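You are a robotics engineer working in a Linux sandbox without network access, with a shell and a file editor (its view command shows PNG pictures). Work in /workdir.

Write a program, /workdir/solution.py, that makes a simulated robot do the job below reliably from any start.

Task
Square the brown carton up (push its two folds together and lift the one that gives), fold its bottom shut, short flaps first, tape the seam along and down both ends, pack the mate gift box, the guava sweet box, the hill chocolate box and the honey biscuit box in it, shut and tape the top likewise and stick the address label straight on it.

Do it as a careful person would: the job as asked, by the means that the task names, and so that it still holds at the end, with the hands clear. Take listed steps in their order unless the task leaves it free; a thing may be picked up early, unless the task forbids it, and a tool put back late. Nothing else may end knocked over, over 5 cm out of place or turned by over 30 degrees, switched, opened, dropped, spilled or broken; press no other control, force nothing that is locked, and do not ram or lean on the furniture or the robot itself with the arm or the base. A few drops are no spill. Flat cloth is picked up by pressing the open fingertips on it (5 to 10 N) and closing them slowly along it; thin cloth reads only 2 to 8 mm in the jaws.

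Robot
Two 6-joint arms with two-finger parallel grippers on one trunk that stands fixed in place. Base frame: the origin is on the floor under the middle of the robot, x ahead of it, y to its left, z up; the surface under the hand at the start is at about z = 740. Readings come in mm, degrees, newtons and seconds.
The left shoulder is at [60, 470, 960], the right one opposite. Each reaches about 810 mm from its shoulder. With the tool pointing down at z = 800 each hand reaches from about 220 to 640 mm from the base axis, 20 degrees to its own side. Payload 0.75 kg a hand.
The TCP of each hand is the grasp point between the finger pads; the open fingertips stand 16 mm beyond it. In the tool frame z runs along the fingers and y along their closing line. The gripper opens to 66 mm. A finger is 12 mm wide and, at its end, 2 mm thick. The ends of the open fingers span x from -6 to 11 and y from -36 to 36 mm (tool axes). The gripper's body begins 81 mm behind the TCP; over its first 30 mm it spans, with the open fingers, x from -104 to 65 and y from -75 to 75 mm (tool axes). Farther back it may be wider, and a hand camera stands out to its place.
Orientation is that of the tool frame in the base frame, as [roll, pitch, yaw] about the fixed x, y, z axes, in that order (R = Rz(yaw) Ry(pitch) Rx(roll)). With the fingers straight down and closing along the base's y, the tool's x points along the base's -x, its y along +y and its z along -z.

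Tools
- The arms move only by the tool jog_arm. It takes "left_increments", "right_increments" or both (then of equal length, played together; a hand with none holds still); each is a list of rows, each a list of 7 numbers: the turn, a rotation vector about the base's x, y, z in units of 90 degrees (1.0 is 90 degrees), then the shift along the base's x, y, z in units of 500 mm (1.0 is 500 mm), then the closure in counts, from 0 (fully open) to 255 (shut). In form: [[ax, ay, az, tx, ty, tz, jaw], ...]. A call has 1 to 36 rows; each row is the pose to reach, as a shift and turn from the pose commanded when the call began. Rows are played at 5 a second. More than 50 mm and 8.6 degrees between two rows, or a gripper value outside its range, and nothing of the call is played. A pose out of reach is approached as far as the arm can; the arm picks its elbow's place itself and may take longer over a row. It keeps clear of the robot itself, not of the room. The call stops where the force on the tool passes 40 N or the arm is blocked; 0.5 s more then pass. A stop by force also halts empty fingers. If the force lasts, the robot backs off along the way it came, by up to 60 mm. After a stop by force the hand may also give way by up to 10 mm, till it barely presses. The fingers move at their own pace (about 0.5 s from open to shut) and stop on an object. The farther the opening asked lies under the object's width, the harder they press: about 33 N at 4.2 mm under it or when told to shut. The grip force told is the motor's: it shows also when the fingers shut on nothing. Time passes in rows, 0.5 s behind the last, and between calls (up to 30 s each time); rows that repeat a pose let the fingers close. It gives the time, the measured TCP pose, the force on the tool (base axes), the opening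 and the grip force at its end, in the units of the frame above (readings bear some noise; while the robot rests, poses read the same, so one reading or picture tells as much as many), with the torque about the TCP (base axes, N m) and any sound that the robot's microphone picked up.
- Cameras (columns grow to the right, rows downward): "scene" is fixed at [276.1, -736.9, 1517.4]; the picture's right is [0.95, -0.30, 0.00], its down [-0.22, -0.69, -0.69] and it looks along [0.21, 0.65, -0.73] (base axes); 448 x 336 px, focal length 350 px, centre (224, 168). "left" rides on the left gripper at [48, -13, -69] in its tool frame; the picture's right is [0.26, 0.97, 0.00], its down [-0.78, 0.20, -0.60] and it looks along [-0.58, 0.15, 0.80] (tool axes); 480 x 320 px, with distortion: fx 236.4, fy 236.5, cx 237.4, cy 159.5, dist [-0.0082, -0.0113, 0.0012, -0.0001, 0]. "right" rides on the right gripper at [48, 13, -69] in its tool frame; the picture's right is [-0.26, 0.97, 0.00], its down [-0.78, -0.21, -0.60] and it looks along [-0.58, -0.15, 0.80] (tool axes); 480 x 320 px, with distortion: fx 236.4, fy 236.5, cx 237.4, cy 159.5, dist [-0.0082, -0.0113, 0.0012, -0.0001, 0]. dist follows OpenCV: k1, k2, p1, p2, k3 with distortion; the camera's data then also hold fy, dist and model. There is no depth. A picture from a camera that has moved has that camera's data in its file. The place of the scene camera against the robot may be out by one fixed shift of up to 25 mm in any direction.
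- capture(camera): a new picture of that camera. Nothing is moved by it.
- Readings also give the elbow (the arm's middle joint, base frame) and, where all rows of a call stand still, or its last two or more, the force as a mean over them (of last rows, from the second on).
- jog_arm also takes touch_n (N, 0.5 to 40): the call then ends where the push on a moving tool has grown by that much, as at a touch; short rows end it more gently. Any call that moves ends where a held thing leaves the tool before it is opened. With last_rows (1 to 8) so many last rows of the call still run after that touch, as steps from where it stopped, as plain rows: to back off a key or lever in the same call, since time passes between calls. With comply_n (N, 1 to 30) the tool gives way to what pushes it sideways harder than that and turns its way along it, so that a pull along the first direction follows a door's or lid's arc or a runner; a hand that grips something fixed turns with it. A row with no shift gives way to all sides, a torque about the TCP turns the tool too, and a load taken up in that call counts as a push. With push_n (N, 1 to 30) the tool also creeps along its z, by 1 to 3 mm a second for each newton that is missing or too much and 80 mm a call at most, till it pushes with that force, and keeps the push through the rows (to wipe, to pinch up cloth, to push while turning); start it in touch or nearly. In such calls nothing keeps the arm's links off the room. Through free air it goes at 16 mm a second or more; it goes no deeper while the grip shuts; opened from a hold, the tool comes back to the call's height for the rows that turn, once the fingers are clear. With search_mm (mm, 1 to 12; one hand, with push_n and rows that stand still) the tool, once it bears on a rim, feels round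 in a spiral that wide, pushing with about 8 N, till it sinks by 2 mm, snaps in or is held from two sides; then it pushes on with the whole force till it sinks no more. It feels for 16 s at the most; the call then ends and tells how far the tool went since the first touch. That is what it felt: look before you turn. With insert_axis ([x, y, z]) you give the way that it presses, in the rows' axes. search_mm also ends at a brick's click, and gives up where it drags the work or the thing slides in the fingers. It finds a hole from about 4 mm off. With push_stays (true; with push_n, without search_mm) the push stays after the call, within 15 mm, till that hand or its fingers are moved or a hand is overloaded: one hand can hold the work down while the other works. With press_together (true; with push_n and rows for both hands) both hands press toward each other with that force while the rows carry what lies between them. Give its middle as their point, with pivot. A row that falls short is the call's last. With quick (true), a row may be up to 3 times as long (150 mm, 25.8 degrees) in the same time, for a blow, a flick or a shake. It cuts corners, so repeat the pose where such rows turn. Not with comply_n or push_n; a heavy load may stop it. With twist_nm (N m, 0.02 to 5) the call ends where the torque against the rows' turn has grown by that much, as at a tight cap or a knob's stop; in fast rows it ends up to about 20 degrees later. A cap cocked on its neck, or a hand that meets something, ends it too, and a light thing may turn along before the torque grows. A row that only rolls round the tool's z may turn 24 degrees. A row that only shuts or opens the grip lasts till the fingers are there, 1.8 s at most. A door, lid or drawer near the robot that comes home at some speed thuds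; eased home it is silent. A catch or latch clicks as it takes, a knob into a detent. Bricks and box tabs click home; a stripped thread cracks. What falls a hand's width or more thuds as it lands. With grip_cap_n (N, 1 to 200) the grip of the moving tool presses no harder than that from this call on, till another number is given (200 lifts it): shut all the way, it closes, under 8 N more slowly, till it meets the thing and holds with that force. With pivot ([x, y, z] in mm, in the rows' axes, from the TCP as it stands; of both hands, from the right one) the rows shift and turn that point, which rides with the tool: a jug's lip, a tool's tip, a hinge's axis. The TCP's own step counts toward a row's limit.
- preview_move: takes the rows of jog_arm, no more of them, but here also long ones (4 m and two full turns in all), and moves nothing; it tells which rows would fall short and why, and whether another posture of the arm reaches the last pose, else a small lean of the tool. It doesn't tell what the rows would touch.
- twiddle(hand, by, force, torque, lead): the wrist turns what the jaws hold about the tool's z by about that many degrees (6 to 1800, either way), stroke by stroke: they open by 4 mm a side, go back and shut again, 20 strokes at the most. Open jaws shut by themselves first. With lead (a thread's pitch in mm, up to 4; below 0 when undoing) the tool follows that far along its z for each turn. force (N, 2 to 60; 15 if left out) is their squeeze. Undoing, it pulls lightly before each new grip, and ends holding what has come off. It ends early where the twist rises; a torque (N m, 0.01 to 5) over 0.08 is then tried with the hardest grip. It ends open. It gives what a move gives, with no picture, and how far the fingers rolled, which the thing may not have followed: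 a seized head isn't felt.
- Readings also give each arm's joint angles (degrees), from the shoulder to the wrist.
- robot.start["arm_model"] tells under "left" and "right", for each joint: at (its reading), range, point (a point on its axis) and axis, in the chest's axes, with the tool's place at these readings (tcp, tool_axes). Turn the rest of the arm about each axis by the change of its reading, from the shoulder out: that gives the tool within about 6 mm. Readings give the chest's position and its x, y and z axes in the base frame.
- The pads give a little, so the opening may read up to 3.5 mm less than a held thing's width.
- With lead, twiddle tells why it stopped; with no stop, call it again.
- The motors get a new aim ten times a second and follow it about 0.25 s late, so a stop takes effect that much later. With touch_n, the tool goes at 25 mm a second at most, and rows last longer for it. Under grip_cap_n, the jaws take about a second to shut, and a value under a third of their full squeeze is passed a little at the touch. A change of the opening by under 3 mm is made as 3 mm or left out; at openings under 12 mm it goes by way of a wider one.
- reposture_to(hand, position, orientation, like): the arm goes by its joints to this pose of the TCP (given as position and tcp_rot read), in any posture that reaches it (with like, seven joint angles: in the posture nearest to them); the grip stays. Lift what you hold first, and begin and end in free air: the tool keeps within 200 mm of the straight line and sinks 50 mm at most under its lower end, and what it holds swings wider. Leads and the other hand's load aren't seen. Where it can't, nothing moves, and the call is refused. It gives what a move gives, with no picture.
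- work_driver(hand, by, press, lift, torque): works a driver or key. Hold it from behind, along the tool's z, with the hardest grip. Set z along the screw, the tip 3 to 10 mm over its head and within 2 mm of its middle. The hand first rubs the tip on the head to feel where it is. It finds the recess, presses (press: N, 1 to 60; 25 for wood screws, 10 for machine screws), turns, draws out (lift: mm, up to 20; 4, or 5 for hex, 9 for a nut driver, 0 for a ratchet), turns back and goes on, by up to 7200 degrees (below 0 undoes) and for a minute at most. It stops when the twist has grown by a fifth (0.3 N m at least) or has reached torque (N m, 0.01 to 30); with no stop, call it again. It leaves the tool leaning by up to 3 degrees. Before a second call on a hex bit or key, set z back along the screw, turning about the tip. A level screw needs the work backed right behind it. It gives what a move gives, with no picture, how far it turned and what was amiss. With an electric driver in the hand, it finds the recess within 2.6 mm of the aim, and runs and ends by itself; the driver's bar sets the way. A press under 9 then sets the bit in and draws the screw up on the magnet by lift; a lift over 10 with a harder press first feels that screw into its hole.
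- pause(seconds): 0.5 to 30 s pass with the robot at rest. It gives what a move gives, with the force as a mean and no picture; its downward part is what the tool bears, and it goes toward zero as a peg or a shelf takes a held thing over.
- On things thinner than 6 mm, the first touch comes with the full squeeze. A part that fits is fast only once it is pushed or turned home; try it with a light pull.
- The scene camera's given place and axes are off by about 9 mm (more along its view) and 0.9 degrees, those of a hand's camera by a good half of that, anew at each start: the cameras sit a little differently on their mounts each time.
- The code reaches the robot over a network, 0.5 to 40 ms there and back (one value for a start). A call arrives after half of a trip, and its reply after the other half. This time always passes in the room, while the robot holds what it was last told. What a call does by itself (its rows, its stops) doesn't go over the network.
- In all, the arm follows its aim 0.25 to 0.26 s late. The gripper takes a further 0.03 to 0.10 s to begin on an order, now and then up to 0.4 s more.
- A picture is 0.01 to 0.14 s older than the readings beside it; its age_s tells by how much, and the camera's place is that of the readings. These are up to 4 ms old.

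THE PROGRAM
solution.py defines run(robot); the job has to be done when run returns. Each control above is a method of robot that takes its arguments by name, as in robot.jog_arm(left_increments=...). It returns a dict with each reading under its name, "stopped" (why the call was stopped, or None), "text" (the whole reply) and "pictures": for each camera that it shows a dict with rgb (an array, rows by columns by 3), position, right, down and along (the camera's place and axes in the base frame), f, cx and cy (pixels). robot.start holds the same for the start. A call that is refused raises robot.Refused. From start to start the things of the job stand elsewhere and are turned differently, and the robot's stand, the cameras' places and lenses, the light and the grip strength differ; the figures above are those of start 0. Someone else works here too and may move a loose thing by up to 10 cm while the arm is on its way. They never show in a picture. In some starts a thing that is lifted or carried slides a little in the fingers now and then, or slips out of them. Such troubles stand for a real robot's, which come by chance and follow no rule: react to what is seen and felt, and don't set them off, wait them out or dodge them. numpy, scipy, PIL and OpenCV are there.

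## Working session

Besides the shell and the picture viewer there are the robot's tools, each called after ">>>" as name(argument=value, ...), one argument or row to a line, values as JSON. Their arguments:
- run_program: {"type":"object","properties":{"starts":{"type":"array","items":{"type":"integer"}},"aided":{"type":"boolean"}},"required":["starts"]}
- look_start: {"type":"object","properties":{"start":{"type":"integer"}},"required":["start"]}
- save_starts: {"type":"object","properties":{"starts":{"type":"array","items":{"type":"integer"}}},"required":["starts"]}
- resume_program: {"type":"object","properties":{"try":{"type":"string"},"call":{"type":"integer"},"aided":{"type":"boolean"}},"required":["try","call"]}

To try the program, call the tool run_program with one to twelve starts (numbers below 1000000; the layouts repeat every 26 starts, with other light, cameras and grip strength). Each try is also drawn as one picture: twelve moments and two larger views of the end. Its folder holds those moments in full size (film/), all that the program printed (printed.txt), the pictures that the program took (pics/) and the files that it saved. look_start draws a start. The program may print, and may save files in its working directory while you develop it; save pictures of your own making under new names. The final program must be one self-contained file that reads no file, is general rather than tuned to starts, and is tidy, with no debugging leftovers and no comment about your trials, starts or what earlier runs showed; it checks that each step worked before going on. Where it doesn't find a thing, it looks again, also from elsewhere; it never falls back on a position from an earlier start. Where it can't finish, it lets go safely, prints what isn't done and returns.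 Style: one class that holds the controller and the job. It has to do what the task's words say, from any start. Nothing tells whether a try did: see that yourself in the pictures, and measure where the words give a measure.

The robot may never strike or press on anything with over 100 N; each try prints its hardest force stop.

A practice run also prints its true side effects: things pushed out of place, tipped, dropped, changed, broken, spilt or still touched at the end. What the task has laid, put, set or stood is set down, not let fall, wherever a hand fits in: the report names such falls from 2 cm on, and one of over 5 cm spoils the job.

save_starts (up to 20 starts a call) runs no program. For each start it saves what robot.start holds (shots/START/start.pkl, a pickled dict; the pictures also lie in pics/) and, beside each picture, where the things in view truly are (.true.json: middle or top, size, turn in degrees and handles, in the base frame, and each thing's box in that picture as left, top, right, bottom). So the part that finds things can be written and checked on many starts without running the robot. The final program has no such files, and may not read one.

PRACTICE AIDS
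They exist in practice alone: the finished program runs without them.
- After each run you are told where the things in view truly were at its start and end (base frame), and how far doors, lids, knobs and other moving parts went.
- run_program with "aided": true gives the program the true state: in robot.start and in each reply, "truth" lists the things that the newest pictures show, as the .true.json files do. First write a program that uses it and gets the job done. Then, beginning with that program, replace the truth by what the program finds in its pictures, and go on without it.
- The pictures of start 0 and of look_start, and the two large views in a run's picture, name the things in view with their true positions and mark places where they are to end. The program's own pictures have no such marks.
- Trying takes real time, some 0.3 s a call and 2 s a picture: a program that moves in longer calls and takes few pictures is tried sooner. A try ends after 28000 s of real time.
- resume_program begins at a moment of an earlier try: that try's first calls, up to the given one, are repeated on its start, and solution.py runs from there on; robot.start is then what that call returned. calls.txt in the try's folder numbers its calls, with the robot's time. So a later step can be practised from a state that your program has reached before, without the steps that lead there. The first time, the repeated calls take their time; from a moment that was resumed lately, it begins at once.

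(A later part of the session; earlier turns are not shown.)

```bash
cd /workdir; cat src/c_see.py
```

```text
    # Seeing

    def look(self, hand):
        """A picture from a hand's camera, with a mask for each colour."""
        reply = self.robot.capture(camera=hand)
        return self.view_of(hand, reply['pictures'][hand], self.joints(hand), self.read(hand))

    def view_of(self, hand, shot, joints, pose):
        lens = np.array([[shot['f'], 0, shot['cx']], [0, shot.get('fy', shot['f']), shot['cy']], [0, 0, 1]])
        rgb = cv2.undistort(shot['rgb'], lens, vec(*shot.get('dist', [0] * 5))).astype(np.float32)
        view = SimpleNamespace(hand=hand, lens=lens, rgb=rgb, joints=joints, eye=vec(*shot['position']),
                               axes=np.column_stack([shot['right'], shot['down'], shot['along']]))
        fingers = np.zeros(rgb.shape[:2], np.uint8)
        for side in (-1, 1):
            corners = [vec(x * (8 + .325 * d), side * (pose[2] / 2 - 2 + y * (6 + .46 * d)), FINGERTIP + 2 - d)
                       for d in (0, 72) for x in (-1, 1) for y in (0, 1)]
            pixels = self.project(view, corners @ pose[1].T + pose[0], np.zeros(15))
            cv2.fillConvexPoly(fingers, cv2.convexHull(pixels.astype(np.int32)), 1)
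        scene = rgb[..., 1][(fingers == 0) & (rgb.min(2) < 190)]
        smooth = cv2.GaussianBlur(rgb, (0, 0), .7) * np.float32(np.clip(105 / np.median(scene), 1, 2.5))
        light = np.log(smooth + 8)
        tint = light[..., ::2] - light[..., 1:2]
        table = (np.abs(tint - self.table_tint[hand]).max(2) < .13) & (tint.max(2) < -.06) & (smooth[..., 1] > 50)
        if table.mean() > .05:
            self.table_tint[hand] = np.median(tint[table], 0)
        tint = tint - self.table_tint[hand].astype(np.float32)
        nearest = np.argmin([(tint[..., 0] - r) ** 2 + (tint[..., 1] - b) ** 2 for _, r, b in TINTS], 0)
        names = [name for name, _, _ in TINTS]
        nearest[(smooth.max(2) < 13) | (fingers > 0) & (smooth.max(2) < 90)] = names.index('grey')
        masks = {name: (np.array(names) == name)[nearest].astype(np.float32) for name in set(names)}
        masks['white'] = masks['grey'] * (smooth.min(2) > 150)
        masks['hidden'] = cv2.morphologyEx(masks['grey'] - masks['white'], cv2.MORPH_OPEN, np.ones((4, 4)))
        for name, size in ('card', 5), ('white', 7), ('red', 7), ('purple', 7), ('yellow', 7), ('green', 11):
            solid = cv2.medianBlur(masks[name], 3)
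            masks[name] = cv2.morphologyEx(solid, cv2.MORPH_CLOSE, cv2.getStructuringElement(cv2.MORPH_ELLIPSE, (size, size)))
        view.masks = masks
        return view

    def camera(self, view, fault=None):
        """The true place and axes of the camera that took a view."""
        fault = self.fault[view.hand] if fault is None else fault
        read, tool, _ = forward(view.hand, view.joints)
        true, true_tool, _ = forward(view.hand, view.joints + fault[:6])
        eye = true + fault[6:9] + true_tool @ ((view.eye - read) @ tool + fault[9:12])
        return eye, true_tool @ tool.T @ view.axes @ turn(fault[12:])

    def project(self, view, points, fault=None):
        eye, frame = self.camera(view, fault)
        rays = (points - eye) @ frame @ view.lens.T
        return rays[..., :2] / np.maximum(rays[..., 2:], 1)

    def floor_map(self, views, colour, height):
        """Per cell of the table: 1 where the views show the colour at that height, -1 where another, 0 if hidden."""
        votes, weights = 0, 1e-3
        for view in views:
            pixels = self.project(view, self.cells + Z * height)
            rays = self.cells + Z * height - view.eye
            seen = sample(1 - view.masks['hidden'] * (.7 if colour == 'white' else 1), pixels)
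            seen = seen * (rays[..., 2] ** 2 / (rays ** 2).sum(2)) ** 2
            votes, weights = votes + seen * (2 * sample(view.masks[colour], pixels) - 1), weights + seen
        return (votes / (weights + .05)).astype(np.float32)

    def scan(self, views, colour, height, size, yaws, allowed=True):
        """Where a level rectangle of a colour fits best, as (x, y, yaw) and a score up to 1."""
        chart, best = self.floor_map(views, colour, height), (None, -1)
        half = int(np.hypot(*size) / 2 / CELL) + 6
        grid = np.stack(np.mgrid[-half:half + 1, -half:half + 1], -1) * CELL
        for yaw in yaws:
            out = (np.abs(grid @ turn(Z * yaw)[:2, :2]) - vec(*size) / 2).max(2)
            inner, rim = out < 0, (out > 3) & (out < 22)
            score = cv2.filter2D(chart, -1, (.6 * inner / inner.sum() - .4 * rim / rim.sum()).astype(np.float32),
                                 borderType=cv2.BORDER_CONSTANT) * allowed
            if score.max() > best[1]:
                best = vec(*self.cells[np.unravel_index(score.argmax(), score.shape)][:2], yaw), score.max()
        return best

    def cover(self, views, shape, guess, strides):
        """Shifts a model of card until its silhouettes cover the card in the views."""
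        charts = [cv2.resize(2 * v.masks['card'] - 1 + v.masks['hidden'], None, fx=.25, fy=.25, interpolation=cv2.INTER_AREA)
                  for v in views]

        def score(values):
            total = 0
            for view, chart in zip(views, charts):
                silhouette = np.zeros(chart.shape, np.uint8)
                for corners in np.clip(self.project(view, shape(values)) * 2, -8000, 8000).astype(np.int32):
                    cv2.fillConvexPoly(silhouette, corners, 1, shift=3)
                total += (chart * silhouette).sum()
            return total

        best = vec(*guess)
        for scale, stride in itertools.product((4, 4, 4, 2, 2, 1, 1), np.diag(strides)[np.nonzero(strides)]):
            best = max((best, best + stride * scale, best - stride * scale), key=score)
        return best

    def edges(self, view, colour, quads, reach):
        """Seeks the colour's edge across the model's outline: which points, their normals and where it was found."""
        face, edge, share, normal = outline(self.project(view, quads), view.rgb.shape)
        if not len(face):
            return None
        start = self.project(view, quads[face, edge] * (1 - share[:, None]) + quads[face, (edge + 1) % 4] * share[:, None])
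        steps = np.arange(-reach - 4, reach + 4.1, .5)
        lines = start[:, None] + steps[:, None] * normal[:, None]
        total = np.cumsum(sample(view.masks[colour], lines), 1)
        fall, where = (2 * total[:, 8:-8] - total[:, :-16] - total[:, 16:]) / 8, steps[8:-8] + .25
        best = np.argmax(fall - .25 * np.abs(where) / reach, 1)
        shades = sample(view.rgb, lines)
        slope = np.linalg.norm(shades[:, 2:] - shades[:, :-2], axis=2) ** 3 * (np.abs(steps[1:-1] - where[best, None]) < 1.8)
        found = start + normal * (slope @ steps[1:-1] / (slope.sum(1) + 1e-9))[:, None]
        shown = 1 - view.masks['hidden'] * (colour != 'white')
        good = (fall.max(1) > .55) & (sample(shown, (found + 4 * normal)[None])[0] > .5)
        open_view = sample(shown, (start + 4 * normal)[None])[0] > .5
        return SimpleNamespace(view=view, face=face[good], edge=edge[good], share=share[good, None],
                               normal=normal[good], found=found[good], expected=(open_view | good).sum())

    def fit(self, views, model, guess, spread, reaches=(14, 8, 4, 3), calibrate=False):
        """Fits a model, which gives (colour, quads) pairs, to the outlines in the views.

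        With `calibrate` the arms' faults are fitted along with it. Returns the values, their
        uncertainty, and the share of the outline in view that agrees."""
        n = len(guess)
        prior, spread = vec(*guess), vec(*spread)
        values = prior.copy()
        if calibrate:
            prior, spread = np.r_[prior, np.zeros(30)], np.r_[spread, FAULT_SPREAD, FAULT_SPREAD]
            values = np.r_[values, self.fault[LEFT], self.fault[RIGHT]]

        def faults(v):
            return dict(zip(HANDS, v[n:].reshape(2, -1))) if calibrate else self.fault

        def misses(v):
            parts, fault, out = model(v[:n]), faults(v), []
            for k, m in marks:
                quads = parts[k][1]
                points = quads[m.face, m.edge] * (1 - m.share) + quads[m.face, (m.edge + 1) % 4] * m.share
                out.append(((self.project(m.view, points, fault[m.view.hand]) - m.found) * m.normal).sum(1))
            return np.concatenate(out)

        for reach in reaches:
            marks = [(k, self.edges(view, colour, quads, reach))
                     for view in views for k, (colour, quads) in enumerate(model(values[:n]))]
            marks = [(k, m) for k, m in marks if m]
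            if sum(len(m.face) for _, m in marks) < 8:
                return values[:n], spread[:n], 0
            miss = left = misses(values)
            slope = np.array([misses(values + step) - miss for step in np.eye(len(values)) * .02]).T / .02
            for scale in (reach, reach / 2, reach / 4, reach / 4):
                weighted = slope.T / (1 + (left / scale) ** 2) / EDGE_NOISE ** 2
                information = weighted @ slope + np.diag(spread ** -2.0)
                step = -np.linalg.solve(information, weighted @ miss + (values - prior) / spread ** 2)
                left = miss + slope @ step
            values = values + step
            self.fault = faults(values)
        agree = (np.abs(left) < 2).sum() / sum(m.expected for _, m in marks)
        return values[:n], np.sqrt(np.diag(np.linalg.inv(information)))[:n], agree
```

```bash
cd /workdir; cat src/d_start.py
```

```text
    # Finding the things

    def survey(self):
        """Finds everything on the table, and learns from these pictures how the arms' readings err."""
        stations = {LEFT: [((290, 260, 1200), (430, 130), 0), ((300, 90, 1120), (400, -110), 60),
                           ((440, 200, 1110), (430, -20), -55), ((330, 330, 1130), (430, 260), -20)],
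                    RIGHT: [((290, -340, 1220), (430, -270), 0), ((400, -480, 1130), (410, -300), 55),
                            ((330, -190, 1130), (410, -230), -60), ((370, -540, 1130), (460, -520), 10)]}
        views = []
        for station in zip(*stations.values()):
            self.travel({h: [watching(h, vec(*eye), vec(*target, TABLE), roll)]
                         for h, (eye, target, roll) in zip(HANDS, station)})
            views += [self.look(h) for h in HANDS]
        self.study(views)

    def study(self, views):
        x, y = self.cells[..., 0], self.cells[..., 1]
        place, score = self.scan(views[1::2], 'card', 10, (410, 270), range(-135, -44, 5), x > 220)
        if score < .3:
            raise RuntimeError('the flat carton is not to be seen')
        guess = place - 205 * heading(place[2])
        self.flat, _, agree = self.fit(views, lambda v: [('card', flat_shape(*v))], guess, (50, 50, 10),
                                       (32, 20, 12, 6, 4), calibrate=True)
        if agree < .5:
            raise RuntimeError('the flat carton does not look as it should')
        table = cv2.morphologyEx((self.floor_map(views, 'table', 0) > .3).astype(np.uint8), cv2.MORPH_OPEN, np.ones((7, 7)))
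        self.tabletop = cv2.fillConvexPoly(np.zeros_like(table), cv2.convexHull(cv2.findNonZero(table)), 1) > 0
        found = {name: self.seek_box(name, views, y > place[1]) for name in BOXES}
        found = {name: box for name, box in found.items() if box is not None}

        def model(v):
            return [('card', flat_shape(*v[:3]))] + [(BOXES[name][0], faces(*block((*w[:2], TABLE), w[2], BOXES[name][1])))
                                                     for name, w in zip(found, v[3:].reshape(-1, 3))]

        guess = np.r_[self.flat, np.ravel([(*box.foot[:2], box.yaw) for box in found.values()])]
        values = self.fit(views, model, guess, (50, 50, 10) * (len(found) + 1), (6, 4, 3), calibrate=True)[0]
        self.flat = values[:3]
        for name, w in zip(found, values[3:].reshape(-1, 3)):
            self.note_box(name, SimpleNamespace(foot=vec(*w[:2], TABLE), yaw=w[2], size=BOXES[name][1]))
        self.seek_label(views)
        self.seek_gun(views, y < place[1])
        self.floor = self.floor_map(views, 'table', 0) > 0
        for box in found.values():
            self.floor |= np.hypot(x - box.foot[0], y - box.foot[1]) < 75
        self.floor &= self.tabletop
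        self.keep_free = self.body(LEFT, self.at_folds(*self.flat_spot(-90))[LEFT])
        self.goal = {h: self.corrected(h, self.aim[h], 1) for h in HANDS}

    def seek_box(self, name, views, region=True, expected=None):
        """Looks for a box on the table: where it is expected, else anywhere, lying flat or on its side."""
        colour, (length, width, height) = BOXES[name]
        best = None, .62
        tries = [(expected.size, 0, (*expected.foot[:2], expected.yaw))] if expected else []
        for size, handicap, place in tries + [((length, width, height), 0, None), ((length, height, width), .12, None)]:
            if place is None:
                place, score = self.scan(views, colour, size[2], size[:2], range(0, 180, 10), self.tabletop & region)
                if score < .4:
                    continue
            values, doubt, agree = self.fit(views, lambda v: [(colour, faces(*block(v[:3], v[3], size)))],
                                            (*place[:2], TABLE, place[2]), (20, 20, 1.5, 10))
            if agree - handicap > best[1] and doubt[:2].max() < 6:
                best = SimpleNamespace(foot=vec(*values[:2], TABLE), yaw=values[3], size=size), agree - handicap
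            if best[1] > .8:
                break
        return best[0]

    def note_box(self, name, box):
        self.boxes[name], self.obstacles[name] = box, block(box.foot, box.yaw, box.size)

    def see_boxes(self, views):
        """Notes the boxes that have been moved since they were last seen."""
        for name in set(self.boxes) - set(self.packed):
            box = self.seek_box(name, views, self.cells[..., 1] > -200, self.boxes[name])
            if box and norm(box.foot - self.boxes[name].foot) > 12:
                self.note_box(name, box)

    def seek_label(self, views):
        """Looks for the label on its feeder; its yaw points from its free end into the feeder."""
        place, score = self.scan(views, 'white', LABEL_HEIGHT, LABEL, range(-60, 61, 6),
                                 self.tabletop & (self.cells[..., 1] > self.flat[1] - 60))
        if score < .4:
            return False
        self.label = self.fit(views, lambda v: [('white', faces(*block((*v[:2], TABLE), v[2], (*LABEL, LABEL_HEIGHT)))[:1])],
                              place, (20, 20, 10), (8, 4, 3))[0]
        self.note_label()
        return True

    def note_label(self):
        foot, yaw = vec(*self.label[:2], TABLE), self.label[2]
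        self.obstacles['feeder'] = block(foot + 26 * heading(yaw), yaw, (122, 120, LABEL_HEIGHT + 1))
        self.obstacles['label'] = block(foot + (LABEL_HEIGHT - 4) * Z, yaw, (*LABEL, 8))

    def seek_gun(self, views, region=True):
        """Looks for the tape gun on the table, by the red of its handle and hub."""
        handle, score = self.scan(views, 'red', 42, (116, 24), range(-90, 90, 6), self.tabletop & region)
        if score < .35:
            return False
        chart = self.floor_map(views, 'red', 56) * self.tabletop

        def hub_seen(place):
            hub = place + turn(Z * place[2]) @ HUB
            return chart[np.linalg.norm(self.cells[..., :2] - hub[:2], axis=2) < 34].sum()

        guess = max((vec(*handle[:2], yaw) + turn(Z * yaw) @ vec(93, 17, 0) for yaw in (handle[2], handle[2] + 180)), key=hub_seen)
        values, _, agree = self.fit(views, lambda v: [('red', gun_shape(vec(*v[:2], TABLE + 29), turn(Z * v[2])))],
                                    guess, (25, 25, 10), (16, 8, 4, 3))
        if agree < .55:
            return False
        self.gun = values
        self.obstacles['gun'] = block((*values[:2], TABLE), values[2], (307, 125, 58))
        return True

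    def search(self, hand, what, seek, near):
        """Looks from further and further places round `near` until seek(views) succeeds."""
        views = []
        for offset in (0, 0), (0, 160), (0, -160), (130, 0), (-110, 0):
            target = vec(*(near[:2] + offset), TABLE)
            toward = unit((SHOULDER[hand] - target) * (1, 1, 0))
            poses = [watching(hand, target + toward * back + Z * 400, target) for back in range(40, 400, 40)]
            poses = [p for p in poses if leeway(hand, p) > 5]
            if poses:
                self.repose(hand, poses[0], False)
                views.append(self.look(hand))
                if seek(views):
                    return
        raise RuntimeError(f'the {what} is not to be seen')

    # The boxes

    def box_grip(self, box, end, lean, offset=0, tilt=0):
        """The open jaws astride a box, with the camera toward one of its ends."""
        way = heading(box.yaw) * end
        height = max(box.size[2] - 18, 6 + OPEN / 2 * sin(abs(tilt)))
        return tips_at(box.foot + way * offset + Z * height, turn(way * tilt) @ leaning(way, (way, lean)), OPEN)

    def free_grip(self, hand, blocks, *grip, tilts=(0, 9, -9, 17, -17)):
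        """Such a grip that the hand can reach, tilted sideways as little as it must be; else None."""
        for tilt in tilts:
            pose = self.box_grip(*grip, tilt)
            if (all(leeway(hand, p) > 3 for p in (pose, backed(pose, 50), raised(pose)))
                    and all(clearance(self.body(hand, p), blocks) > 4 for p in (pose, backed(pose, 50)))):
                return pose
        return None

    def packing_ends(self, name, box):
        """The ends of a box with which the left hand can take it as it must for packing."""
        blocks = self.blocks(name, 'table', 'carton') + [block((*PACK_SPOT[:2], TABLE), PACK_SPOT[2], (200, 265, 195))]
        return [end for end in (1, -1) if self.free_grip(LEFT, blocks, box, end, *STACKS[name][1:])]

    def well_placed(self, name, box):
        shape = block(box.foot, box.yaw, box.size)
        return (faces(*shape)[..., 1].min() > max(105, self.flat[1] + 60) and clearance(self.keep_free, [shape]) > 14
                and bool(self.packing_ends(name, box)))

    def parking_plan(self, name, hand, suits, span):
        """A grip on a box, a free spot in a span of y that suits it, and the pose there."""
        box, blocks = self.boxes[name], self.blocks(name, 'table')
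        grips = [(end, lean) for lean in (0, 15, -15, 28, -25, 38) for end in (1, -1)
                 if self.free_grip(hand, blocks, box, end, lean, 0)][:3]
        rim = np.array([(a, b, 0) for a in np.linspace(-.5, .5, 5) for b in (-.5, 0, .5)]) * box.size
        floor = cv2.erode(self.floor.astype(np.uint8), np.ones((7, 7)))
        spots = sorted(itertools.product(range(240, 640, 15), range(*span, 15), range(0, 180, 15)),
                       key=lambda s: s[1] + .5 * abs(s[0] - 340) + .4 * abs(s[2] - 90))
        for gap, (x, y, yaw) in itertools.product((34, 24), spots if grips else ()):
            points = rim @ turn(Z * yaw).T + (x, y, TABLE + 10)
            cells = np.round((points - self.cells[0, 0])[:, :2] / CELL).astype(int)
            if (norm(vec(x, y, 0) - SHOULDER[hand] * (1, 1, 0)) > 720 or clearance(points, blocks) < gap
                    or not floor[tuple(np.minimum(cells, np.array(floor.shape) - 1).T)].all()):
                continue
            spot = SimpleNamespace(foot=vec(x, y, TABLE), yaw=yaw, size=box.size)
            for (end, lean), way in itertools.product(grips, (1, -1)) if suits(spot) else ():
                if place := self.free_grip(hand, blocks, spot, way, lean, 0, tilts=[0] if hand == LEFT else (0, 12, -12)):
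                    return end, lean, spot, shifted(place, 0, 0)
        return None

    def find_box(self, name, hand=LEFT):
        def seek(views):
            box = self.seek_box(name, views, self.cells[..., 1] > -330)
            if box:
                self.note_box(name, box)
            return box

        self.search(hand, name, seek, self.boxes[name].foot if name in self.boxes else vec(400, 150, TABLE))

    def take_box(self, hand, name, end, lean, offset=0):
        """Looks closely at a box and grips it. Returns False if it has to be planned anew."""
        box, blocks = self.boxes[name], self.blocks(name, 'table')
        grip = self.free_grip(hand, blocks, box, end, lean, offset) or self.box_grip(box, end, lean, offset)
        stations = [shifted(backed(grip, back), grip[1][:, 0] * aside + up * Z) for back, aside, up in ((105, 22, 0), (75, 0, 0), (40, 0, 45))]
        self.travel({hand: [max(stations, key=lambda p: min(leeway(hand, p), clearance(self.body(hand, p), blocks) - 5, 3))]})
        seen = self.seek_box(name, [self.look(hand)], np.linalg.norm(self.cells - box.foot, axis=2) < 150, box)
        if not seen:
            self.find_box(name, hand)
            return False
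        seen.yaw = box.yaw + wrap(seen.yaw - box.yaw, 180)
        self.note_box(name, seen)
        if norm(seen.foot - box.foot) > 14 or abs(seen.yaw - box.yaw) > 10 or seen.size != box.size:
            return False
        twist = turn(Z * (seen.yaw - box.yaw))
        grip = seen.foot + twist @ (grip[0] - box.foot), twist @ grip[1], OPEN
        self.go(hand, backed(grip, 36))
        self.settle([hand])
        self.go(hand, grip, step=15)
        if self.lag(hand) @ grip[1][:, 2] < 9:
            self.grip([hand], 0, grip_cap_n=14)
            if self.holds(hand, box.size[1]):
                upright = self.box_grip(seen, end, lean, offset)
                corners = faces(*self.obstacles.pop(name)).reshape(-1, 3)
                self.load[hand] = (corners - upright[0]) @ upright[1]
                return True
        self.go(hand, grip, backed(grip, 70), step=20, grip_cap_n=200)
        return False

    def carried(self, hand, name, stop):
        """Whether the box is still in the hand; if not, it is looked for where it fell."""
        if not stop and self.holds(hand, self.boxes[name].size[1]):
            return True
        self.load[hand] = np.zeros((0, 3))
        self.boxes[name].foot = vec(*self.tips(hand)[:2], TABLE)
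        self.go(hand, backed(self.goal[hand], 40, OPEN), grip_cap_n=200)
        self.find_box(name, hand)
        return False

    def put_box(self, hand):
        self.grip([hand], OPEN, grip_cap_n=200)
        self.load[hand] = np.zeros((0, 3))

    def park(self, name, relay):
        """Tries to move a box out of the carton's way or, as a relay, to where the left hand reaches it well.

        Returns False if there is no way to."""
        def handy(spot):
            return any(self.free_grip(LEFT, self.blocks(name, 'table'), spot, end, 0, 0) for end in (1, -1))

        hand = RIGHT if relay else LEFT
        plan = (self.parking_plan(name, hand, handy, (-90, 200)) if relay else
                self.parking_plan(name, hand, lambda spot: self.well_placed(name, spot), (150, 460)))
        if not plan:
            return False
        end, lean, spot, place = plan
        other = LEFT if relay else RIGHT
        if relay or self.goal[RIGHT][0][1] > -250:
            self.travel({other: [shifted(self.resting(other), -SIDE[other] * 120 * Y)]})
        if self.take_box(hand, name, end, lean):
            stop = self.travel({hand: [raised(self.goal[hand]), raised(place)]}, step=55, swing=14, hold=0)
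            if self.carried(hand, name, stop) and self.carried(hand, name, self.go(hand, shifted(place, -2 * Z), step=20)):
                self.put_box(hand)
                self.go(hand, backed(place, 60, OPEN))
                self.note_box(name, spot)
        return True

    def make_room(self):
        """Moves the boxes that lie where the carton will be worked on; returns whether there were any to move."""
        for name in BOXES:
            if name not in self.boxes:
                self.find_box(name)
        for moves in range(14):
            astray = sorted((n for n in BOXES if not self.well_placed(n, self.boxes[n])), key=lambda n: -self.boxes[n].foot[1])
            if not any(self.park(name, relay) for relay in (False, True) for name in astray):
                break
        if min(box.foot[1] for box in self.boxes.values()) < 120:
            raise RuntimeError('a box is in the way and cannot be moved')
        return moves > 0
```

```bash
cd /workdir; cat src/e_open.py src/f_flaps.py
```

```text
    # Opening the carton

    def overview(self):
        self.travel({h: [self.resting(h)] for h in HANDS})
        views = [self.look(h) for h in HANDS]
        self.see_boxes(views[:1])
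        return views

    def find_card(self, views, shape, guesses, strides, spread):
        """Fits a model of the carton; looks again from higher up if the views do not bear it out."""
        for rise in (0, 50, 95):
            if rise:
                self.travel({h: [shifted(self.resting(h), vec(-.3, -SIDE[h] * .5, 1) * rise)] for h in HANDS})
                views = [self.look(h) for h in HANDS]
            best = None, .5
            for guess, share in itertools.product(guesses, (1, 0)):
                start = self.cover(views, lambda v: shape(*v), guess, np.multiply(strides, share))
                values, _, agree = self.fit(views, lambda v: [('card', shape(*v))], start, spread, (10, 6, 4) if share else (24, 14, 8, 4))
                best = max(best, (values, agree), key=lambda fit: fit[1])
                if agree > .7:
                    break
            if best[0] is not None:
                return best[0]
        raise RuntimeError('the carton is not to be seen as it should be')

    def see_flat(self, views):
        self.flat = self.find_card(views, flat_shape, [self.flat], (8, 8, 2), (30, 30, 10))

    def see_tube(self, views, guesses):
        self.tube = self.find_card(views, tube_shape, guesses, (8, 8, 2, 4), (30, 30, 10, 20))
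        corners = tube_shape(*self.tube).reshape(-1, 3)
        self.obstacles['carton'] = block((*corners.mean(0)[:2], TABLE), self.tube[2],
                                         (np.ptp(corners @ heading(self.tube[2])), 275, np.ptp(corners[:, 2])))

    def at_fold(self, hand, point, yaw, opening=OPEN, lean=15):
        """A hand that leans away from the flat carton, with its lower fingertip at a point."""
        out = heading(yaw) * SIDE[hand]
        return tips_at(point, leaning(-heading(yaw + 90), (out, lean)), opening, -SIDE[hand])

    def at_folds(self, x, y, yaw, heights=(TABLE, TABLE)):
        """Both hands with a fingertip just outside a fold."""
        return {LEFT: self.at_fold(LEFT, vec(x, y, heights[0]) - 16 * heading(yaw), yaw, 0, 38),
                RIGHT: self.at_fold(RIGHT, vec(x, y, heights[1]) + 424 * heading(yaw), yaw)}

    def flat_cost(self, x, y, yaw):
        """How ill a place of the flat carton suits the work on it."""
        fold, u, w = vec(x, y, TABLE + 5), heading(yaw), heading(yaw + 90)
        rim = np.array([fold + u * a + w * b + Z * max(z, -a) for a in range(-75, 421, 25) for b in range(-138, 139, 46) for z in (0, 70)])
        blocks = self.blocks('table', 'carton', *BOXES)
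        gaps = [clearance(rim, blocks) - 14] + [clearance(self.body(*hand), blocks) - 8 for hand in self.at_folds(x, y, yaw).items()]
        gaps += [x - 355, 435 - x, y + 112, 3 * (8 - abs(yaw + 90))]
        return (abs(x - 395) + abs(y + 10) + abs(yaw + 90)) / 10 - 4 * sum(min(0, gap) for gap in gaps)

    def flat_spot(self, yaw):
        return vec(*min(itertools.product(range(360, 500, 7), range(-105, 56, 10), [yaw]), key=lambda s: self.flat_cost(*s)))

    def on_flat(self, hand, place, distance, lean):
        """Shut fingers on the flat carton, at a distance from its left fold, leaning toward their shoulder."""
        point = vec(*place[:2], TABLE + 12) + heading(place[2]) * distance
        return tips_at(point, leaning(-X, (unit((SHOULDER[hand] - point) * (1, 1, 0)), lean)), 0)

    def drag_flat(self, holds, spot):
        self.travel({LEFT: [self.resting(LEFT)]} | {h: [shifted(self.on_flat(h, self.flat, *holds[h]), 70 * Z)] for h in holds})
        before = self.flat
        self.see_flat([self.look(h) for h in HANDS])
        if norm(self.flat - before) < 25:
            self.move({h: [shifted(self.on_flat(h, self.flat, *holds[h]), -8 * Z)] for h in holds}, step=20, hold=1)
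            press = {h: (self.tips(h)[2] - TABLE - 12 - 7) * Z for h in holds}
            self.move({h: [shifted(self.on_flat(h, self.flat + (spot - self.flat) * k, *holds[h]), press[h]) for k in (0, .35, .7, 1.06)]
                       for h in holds}, step=18, swing=4, hold=1)
            self.move({h: [shifted(self.pose(h), 50 * Z, 0)] for h in holds})
            self.flat = spot

    def place_flat(self):
        """Brings the flat carton to where both hands reach its folds freely; only two hands can turn it."""
        for attempt in range(8):
            self.see_flat(self.overview())
            spot = self.flat_spot(-90)
            lean = next((a for a in range(10, 45, 3) if all(leeway(LEFT, shifted(self.on_flat(LEFT, place, 45, a), up * Z)) > 3
                                                            for place in (self.flat, spot) for up in (0, 70))), None)
            spot = spot if lean else self.flat_spot(self.flat[2])
            in_place = self.flat_cost(*self.flat) < self.flat_cost(*spot) + 12 + 6 * attempt
            self.keep_free = self.body(LEFT, self.at_folds(*(self.flat if in_place else spot))[LEFT])
            if self.make_room():
                continue
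            if in_place:
                return
            self.drag_flat({LEFT: (45, lean), RIGHT: (320, 10)} if lean else {RIGHT: (205, 0)}, spot)

    def pinch_folds(self):
        """Sets a fingertip of each hand against a fold. Returns the right one's place, or None if that fails."""
        def poses(*heights):
            return {h: [self.at_folds(*self.flat, z)[h] for z in heights] for h in HANDS}

        self.travel(poses((TABLE + 75,) * 2))
        before = self.flat
        self.see_flat([self.look(h) for h in HANDS])
        if norm(self.flat - before) > 9:
            return None
        self.move(poses((TABLE + 22,) * 2, (TABLE - 4,) * 2), step=20, hold=1)
        heights = [self.tips(hand, -SIDE[hand])[2] + lift for hand, lift in ((LEFT, -4), (RIGHT, 6))]
        if max(heights) < TABLE + 20:
            self.move(poses(heights))
            self.settle([RIGHT], 1.5, 3)
            for push in (44, 10, 8, 8):
                self.go(RIGHT, shifted(self.goal[RIGHT], -push * heading(self.flat[2])), step=10)
                if self.lag(RIGHT) @ -heading(self.flat[2]) > 15:
                    return self.tips(RIGHT, -1)
        self.move({h: [shifted(self.pose(h), 70 * Z)] for h in HANDS})
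        return None

    def swing_wall(self, foot, *arc, **options):
        """Leads the right fingertip round the carton's right foot, through (angle, radius, push, press, lean)."""
        u = heading(self.flat[2])
        return self.go(RIGHT, *(self.at_fold(RIGHT, foot + radius * (u * cos(angle) + Z * sin(angle)) - push * u - press * Z,
                                             self.flat[2], OPEN, lean) for angle, radius, push, press, lean in arc), **options)

    def raise_fold(self, fold):
        """Lifts the right fold, pushes till it gives and takes the walls upright. Returns the right foot, or None."""
        u, stop = heading(self.flat[2]), self.tips(LEFT)
        foot = fold - 170 * u - 2 * Z
        self.swing_wall(foot, (1, 170, 20, 0, 15), (14, 170, 22, 0, 15), (28, 170, 16, 0, 15), step=10)
        for push in (30, 42, 54, 64):
            if self.swing_wall(foot, (28, 170, push, 0, 15), step=6, hold=1):
                break
            if norm(self.tips(RIGHT, -1) - self.tips(LEFT)) < norm(fold - stop) - 7:
                self.swing_wall(foot, *((a, 166, 10, 0, 15) for a in (34, 44, 55, 66, 76)), step=14)
                foot = foot + ((self.tips(LEFT) - stop) @ u) * u
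                if norm(self.lag(RIGHT)) < 30 and not self.swing_wall(foot, (84, 159, 8, 0, 17), (92, 150, 10, 2, 18), step=10):
                    return foot
                break
        self.swing_wall(foot, (28, 185, 0, 0, 15), (2, 200, 0, 0, 15), (2, 215, 0, -80, 15), step=20)
        self.go(LEFT, shifted(self.goal[LEFT], 70 * Z - 30 * u))
        return None

    def square_up(self):
        """Pushes the two folds together, lifts the right one, and takes the walls well past upright, as they spring back."""
        for _ in range(6):
            self.place_flat()
            fold = self.pinch_folds()
            foot = None if fold is None else self.raise_fold(fold)
            if foot is None:
                continue
            yaw = self.flat[2]
            u = heading(yaw)
            press = np.clip(13 + self.lag(RIGHT)[2], -6, 8)
            self.go(RIGHT, shifted(self.goal[RIGHT], -press * Z))
            self.go(LEFT, shifted(self.goal[LEFT], 60 * Z - 45 * u), shifted(self.goal[LEFT], 190 * Z - 150 * u), step=40)
            self.swing_wall(foot, *((a, 174 - 20 / sin(a), (150 - a) / 6, press + (140 - a) / 9, 18) for a in (100, 110, 119, 127, 135, 135)), step=15)
            self.obstacles['carton'] = block((*(foot - 90 * u)[:2], TABLE), yaw, (320, 275, 172))
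            self.swing_wall(foot, *((a, 174 - 20 / sin(a), -4, press, 18) for a in (122, 108, 94, 82)), (68, 180, 0, 0, 18), (65, 260, 0, 0, 20), step=20)
            self.see_tube(self.overview(), [(*(foot - 2 * HALF_LENGTH * u)[:2], yaw, angle) for angle in (70, 35, 3)])
            if self.tube[3] > 55:
                return
            del self.obstacles['carton']
            if self.tube[3] > 12:
                break
            self.flat = self.tube[:3]
        raise RuntimeError('the carton does not open')

    def hanging(self, hinge, yaw, tip, opening=0):
        """The right hand on the long flap by which the opened carton is tipped upright."""
        axis, side, out = (turn(Z * yaw) @ turn(Y * tip)).T
        way = axis * cos(20) + side * sin(20)
        return hinge - 64 * axis - 10 * side, axes(way, np.cross(way, out)), opening

    def stand_up(self):
        """Takes the opened carton by its upper bottom flap and stands it bottom up."""
        for _ in range(3):
            x, y, yaw, angle = self.tube
            u, yaw = heading(yaw), yaw + 90
            wall = 2 * HALF_WIDTH * (u * cos(angle) + Z * sin(angle))
            hinge = vec(x, y, TABLE + 3) + HALF_LENGTH * u + wall - WALL / 2 * heading(yaw)
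            self.travel({RIGHT: [backed(self.hanging(hinge + up * Z, yaw, 12, OPEN), 52) for up in (110, -12)]}, step=60)
            self.go(RIGHT, self.hanging(hinge - 6 * Z, yaw, 7, OPEN), step=20)
            self.go(RIGHT, self.hanging(hinge - 2 * Z, yaw, 4), hold=4)
            if self.holds(RIGHT, 4, 2.2):
                break
            self.go(RIGHT, *(backed(self.hanging(hinge + up * Z, yaw, 12, OPEN), 52) for up in (-12, 110)))
            self.see_tube(self.overview(), [self.tube])
        else:
            raise RuntimeError('the flap is not to be gripped')
        to_middle = HALF_WIDTH * vec(-sin(angle), cos(angle), 0)
        start, end = vec(440, -135, 990) + to_middle, vec(*BOTTOM_SPOT[:2], 975)
        way = [self.hanging(vec(x, hinge[1] + (-135 - hinge[1]) * tip / 90, z), yaw * (1 - tip / 90), tip)
               for x, z, tip in ((hinge[0] - 5, 960, 10), (365, 1000, 35), (400, 1000, 65), (440, 990, 90))]
        for share in np.linspace(.125, 1, 8):
            yaw = (BOTTOM_SPOT[2] - 180) * share
            way.append(self.hanging(start + (end - start) * share - turn(Z * yaw) @ to_middle, yaw, 90))
        self.go(RIGHT, *way, shifted(way[-1], -30 * Z), step=24, swing=7.5, hold=3)
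        self.settle([RIGHT], tries=1)
        self.go(RIGHT, shifted(way[-1], -51 * Z), step=8, hold=1)
        self.grip([RIGHT], 40)
        self.go(RIGHT, backed(self.goal[RIGHT], 70))
        self.note_carton(TABLE + 2 * FLAP + WALL - 86, (*BOTTOM_SPOT, angle - 90, 0, 0, 0, 0))
        self.see_carton(self.overview())

    # The flaps

    def note_carton(self, rim, values):
        """`values` are those of carton_shape: place, shear and the flaps' angles."""
        self.carton = SimpleNamespace(rim=rim, place=vec(*values[:3]), shear=values[3], flaps=vec(*values[4:]))
        size = 2 * HALF_WIDTH + 6, 2 * HALF_LENGTH + 6 + 2 * HALF_WIDTH * abs(sin(values[3])), rim - TABLE + FLAP * cos(min(values[4:]))
        self.obstacles['carton'] = block((*values[:2], TABLE), values[2], size)

    def see_carton(self, views, play=8):
        c = self.carton
        self.note_carton(c.rim, self.find_card(views, lambda *v: carton_shape(c.rim, *v), [(*c.place, c.shear, *c.flaps)],
                                               (8, 8, 2, 0, 0, 0, 0, 0), (30, 30, 10, 8) + (play,) * 4))

    def frame(self, place=None):
        """The middle of the carton's rim, and its axes along and across."""
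        x, y, yaw = self.carton.place if place is None else place
        return vec(x, y, self.carton.rim), heading(yaw + 90), heading(yaw)

    def on_flap(self, hinge, out, angle, radius, tool, opening):
        """The outer fingertip on a flap that is folded in by an angle."""
        point = hinge + radius * (Z * cos(angle) - out * sin(angle)) + 2 * (out * cos(angle) + Z * sin(angle))
        return tips_at(point, tool, opening, np.sign(tool[:, 1] @ out))

    def on_short_flap(self, hand, angle, opening, place=None, shear=0, lean=17, radius=None):
        """The left hand works the near short flap and the right hand the far one."""
        middle, along, across = self.frame(place)
        end, across = -SIDE[hand], turn(Z * shear) @ across
        out = end * np.cross(Z, across)
        tool = leaning(end * across, (end * across, lean - min(angle, 84) / 12), (out, min(angle / 2, 45)))
        hinge = middle + end * HALF_LENGTH * along - 4 * Z - 12 * across
        return self.on_flap(hinge, out, angle, radius or 66 - min(angle, 100) / 10, tool, opening)

    def fold_short_flaps(self, spot):
        """Squares the carton by its short flaps and folds them in; the hands stay on them."""
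        for _ in range(3):
            c = self.carton
            pinch = {h: next(p for p in (self.on_short_flap(h, 0, 4, None, c.shear, lean) for lean in range(17, 42, 3))
                             if leeway(h, backed(p, 45)) > 3) for h in HANDS}
            self.travel({h: [backed(pinch[h], 48, OPEN)] for h in HANDS})
            self.move({h: [shifted(pinch[h], 0, OPEN)] for h in HANDS}, step=20)
            self.grip(HANDS, 0)
            if all(self.holds(h, 4, 2.2) for h in HANDS):
                break
            self.move({h: [shifted(pinch[h], 0, OPEN), backed(pinch[h], 48, OPEN)] for h in HANDS})
            self.see_carton(self.overview())
        else:
            raise RuntimeError('the short flaps are not to be gripped')
        self.move({h: [shifted(self.on_short_flap(h, 0, 4, c.place + (spot - c.place) * k, c.shear + (2 - c.shear) * k), 0, 0)
                       for k in (.25, .5, .75, 1)] for h in HANDS}, step=15, swing=4, hold=1)
        self.note_carton(c.rim, (*spot, 0, 0, 0, 0, 0))
        wipe = (8, 12), (16, 18), (24, 24), (34, 30), (46, 36), (60, 40), (75, 36), (90, 28), (100, 20)
        if not self.follow({h: [self.on_short_flap(h, *w) for w in wipe] for h in HANDS}):
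            raise RuntimeError('the short flaps do not fold')

    def wedged(self, distance, up, lean, opening):
        """The right hand over the seam, by its far fingertip."""
        middle, along, across = self.frame()
        tool = leaning(-across, (-across, 13), (-along, lean))
        return tips_at(middle + distance * along + up * Z, tool, opening, np.sign(tool[:, 1] @ -along))

    def on_long_flap(self, hand, *way):
        """The side of the shut fingers on a long flap's edge, through (angle, press).

        A push on the flap's face would slide the carton. The left hand works the back flap."""
        middle, along, across = self.frame()
        out, (distance, slant), poses = -SIDE[hand] * across, {LEFT: (95, 27), RIGHT: (-10, 0)}[hand], []
        for angle, press in way:
            tool = leaning(out, (out, np.interp(angle, (20, 90), (83, 55))), (along, slant))
            edge = middle + distance * along + (HALF_WIDTH + 1 - FLAP * sin(angle)) * out + FLAP * cos(angle) * Z
            poses.append((edge - press * Z - tool @ vec(12, 0, 1), tool, 0))
        return poses

    def trap_short_flaps(self):
        """Holds both short flaps down with the outsides of the right fingers until the back flap lies over them."""
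        self.drop_lead(*HANDS)
        wedge = (-62, -14, 38, 20), (-48, -16, 26, 24), (-34, -21, 16, 40), (-28, -27, 7, OPEN)
        self.move({LEFT: [self.on_short_flap(LEFT, 104, 0, radius=r) for r in (50, 46, 46, 46)],
                   RIGHT: [self.wedged(*a) for a in wedge]}, step=12)
        self.settle([RIGHT], tries=1)
        self.go(LEFT, shifted(self.on_short_flap(LEFT, 80, 0, radius=46), 40 * Z + 25 * self.frame()[1]),
                *self.on_long_flap(LEFT, (50, -75), (0, -22)), swing=8)
        self.go(LEFT, *self.on_long_flap(LEFT, (0, 22), (15, 22), (30, 20), (45, 17), (57, 15)), step=10)
        self.go(RIGHT, self.wedged(-20, -27, 3, 40), self.wedged(-10, 70, 0, 20), *self.on_long_flap(RIGHT, (45, -70), (0, -22)), swing=8)

    def fold_long_flaps(self):
        down, up = ((70, 14), (82, 14), (92, 18), (92, 18)), ((72, 0), (52, -8), (45, -45))
        self.move({LEFT: self.on_long_flap(LEFT, *down, *up),
                   RIGHT: self.on_long_flap(RIGHT, (0, -10), (0, 5), (0, 22), (10, 22), (20, 22), (30, 20), (45, 17))}, step=12)
        self.go(RIGHT, *self.on_long_flap(RIGHT, (57, 15), *down, *up), step=12)
        self.note_carton(self.carton.rim, (*self.carton.place, 0, 88, 88, 50, 50))
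        self.see_carton(self.overview())
```

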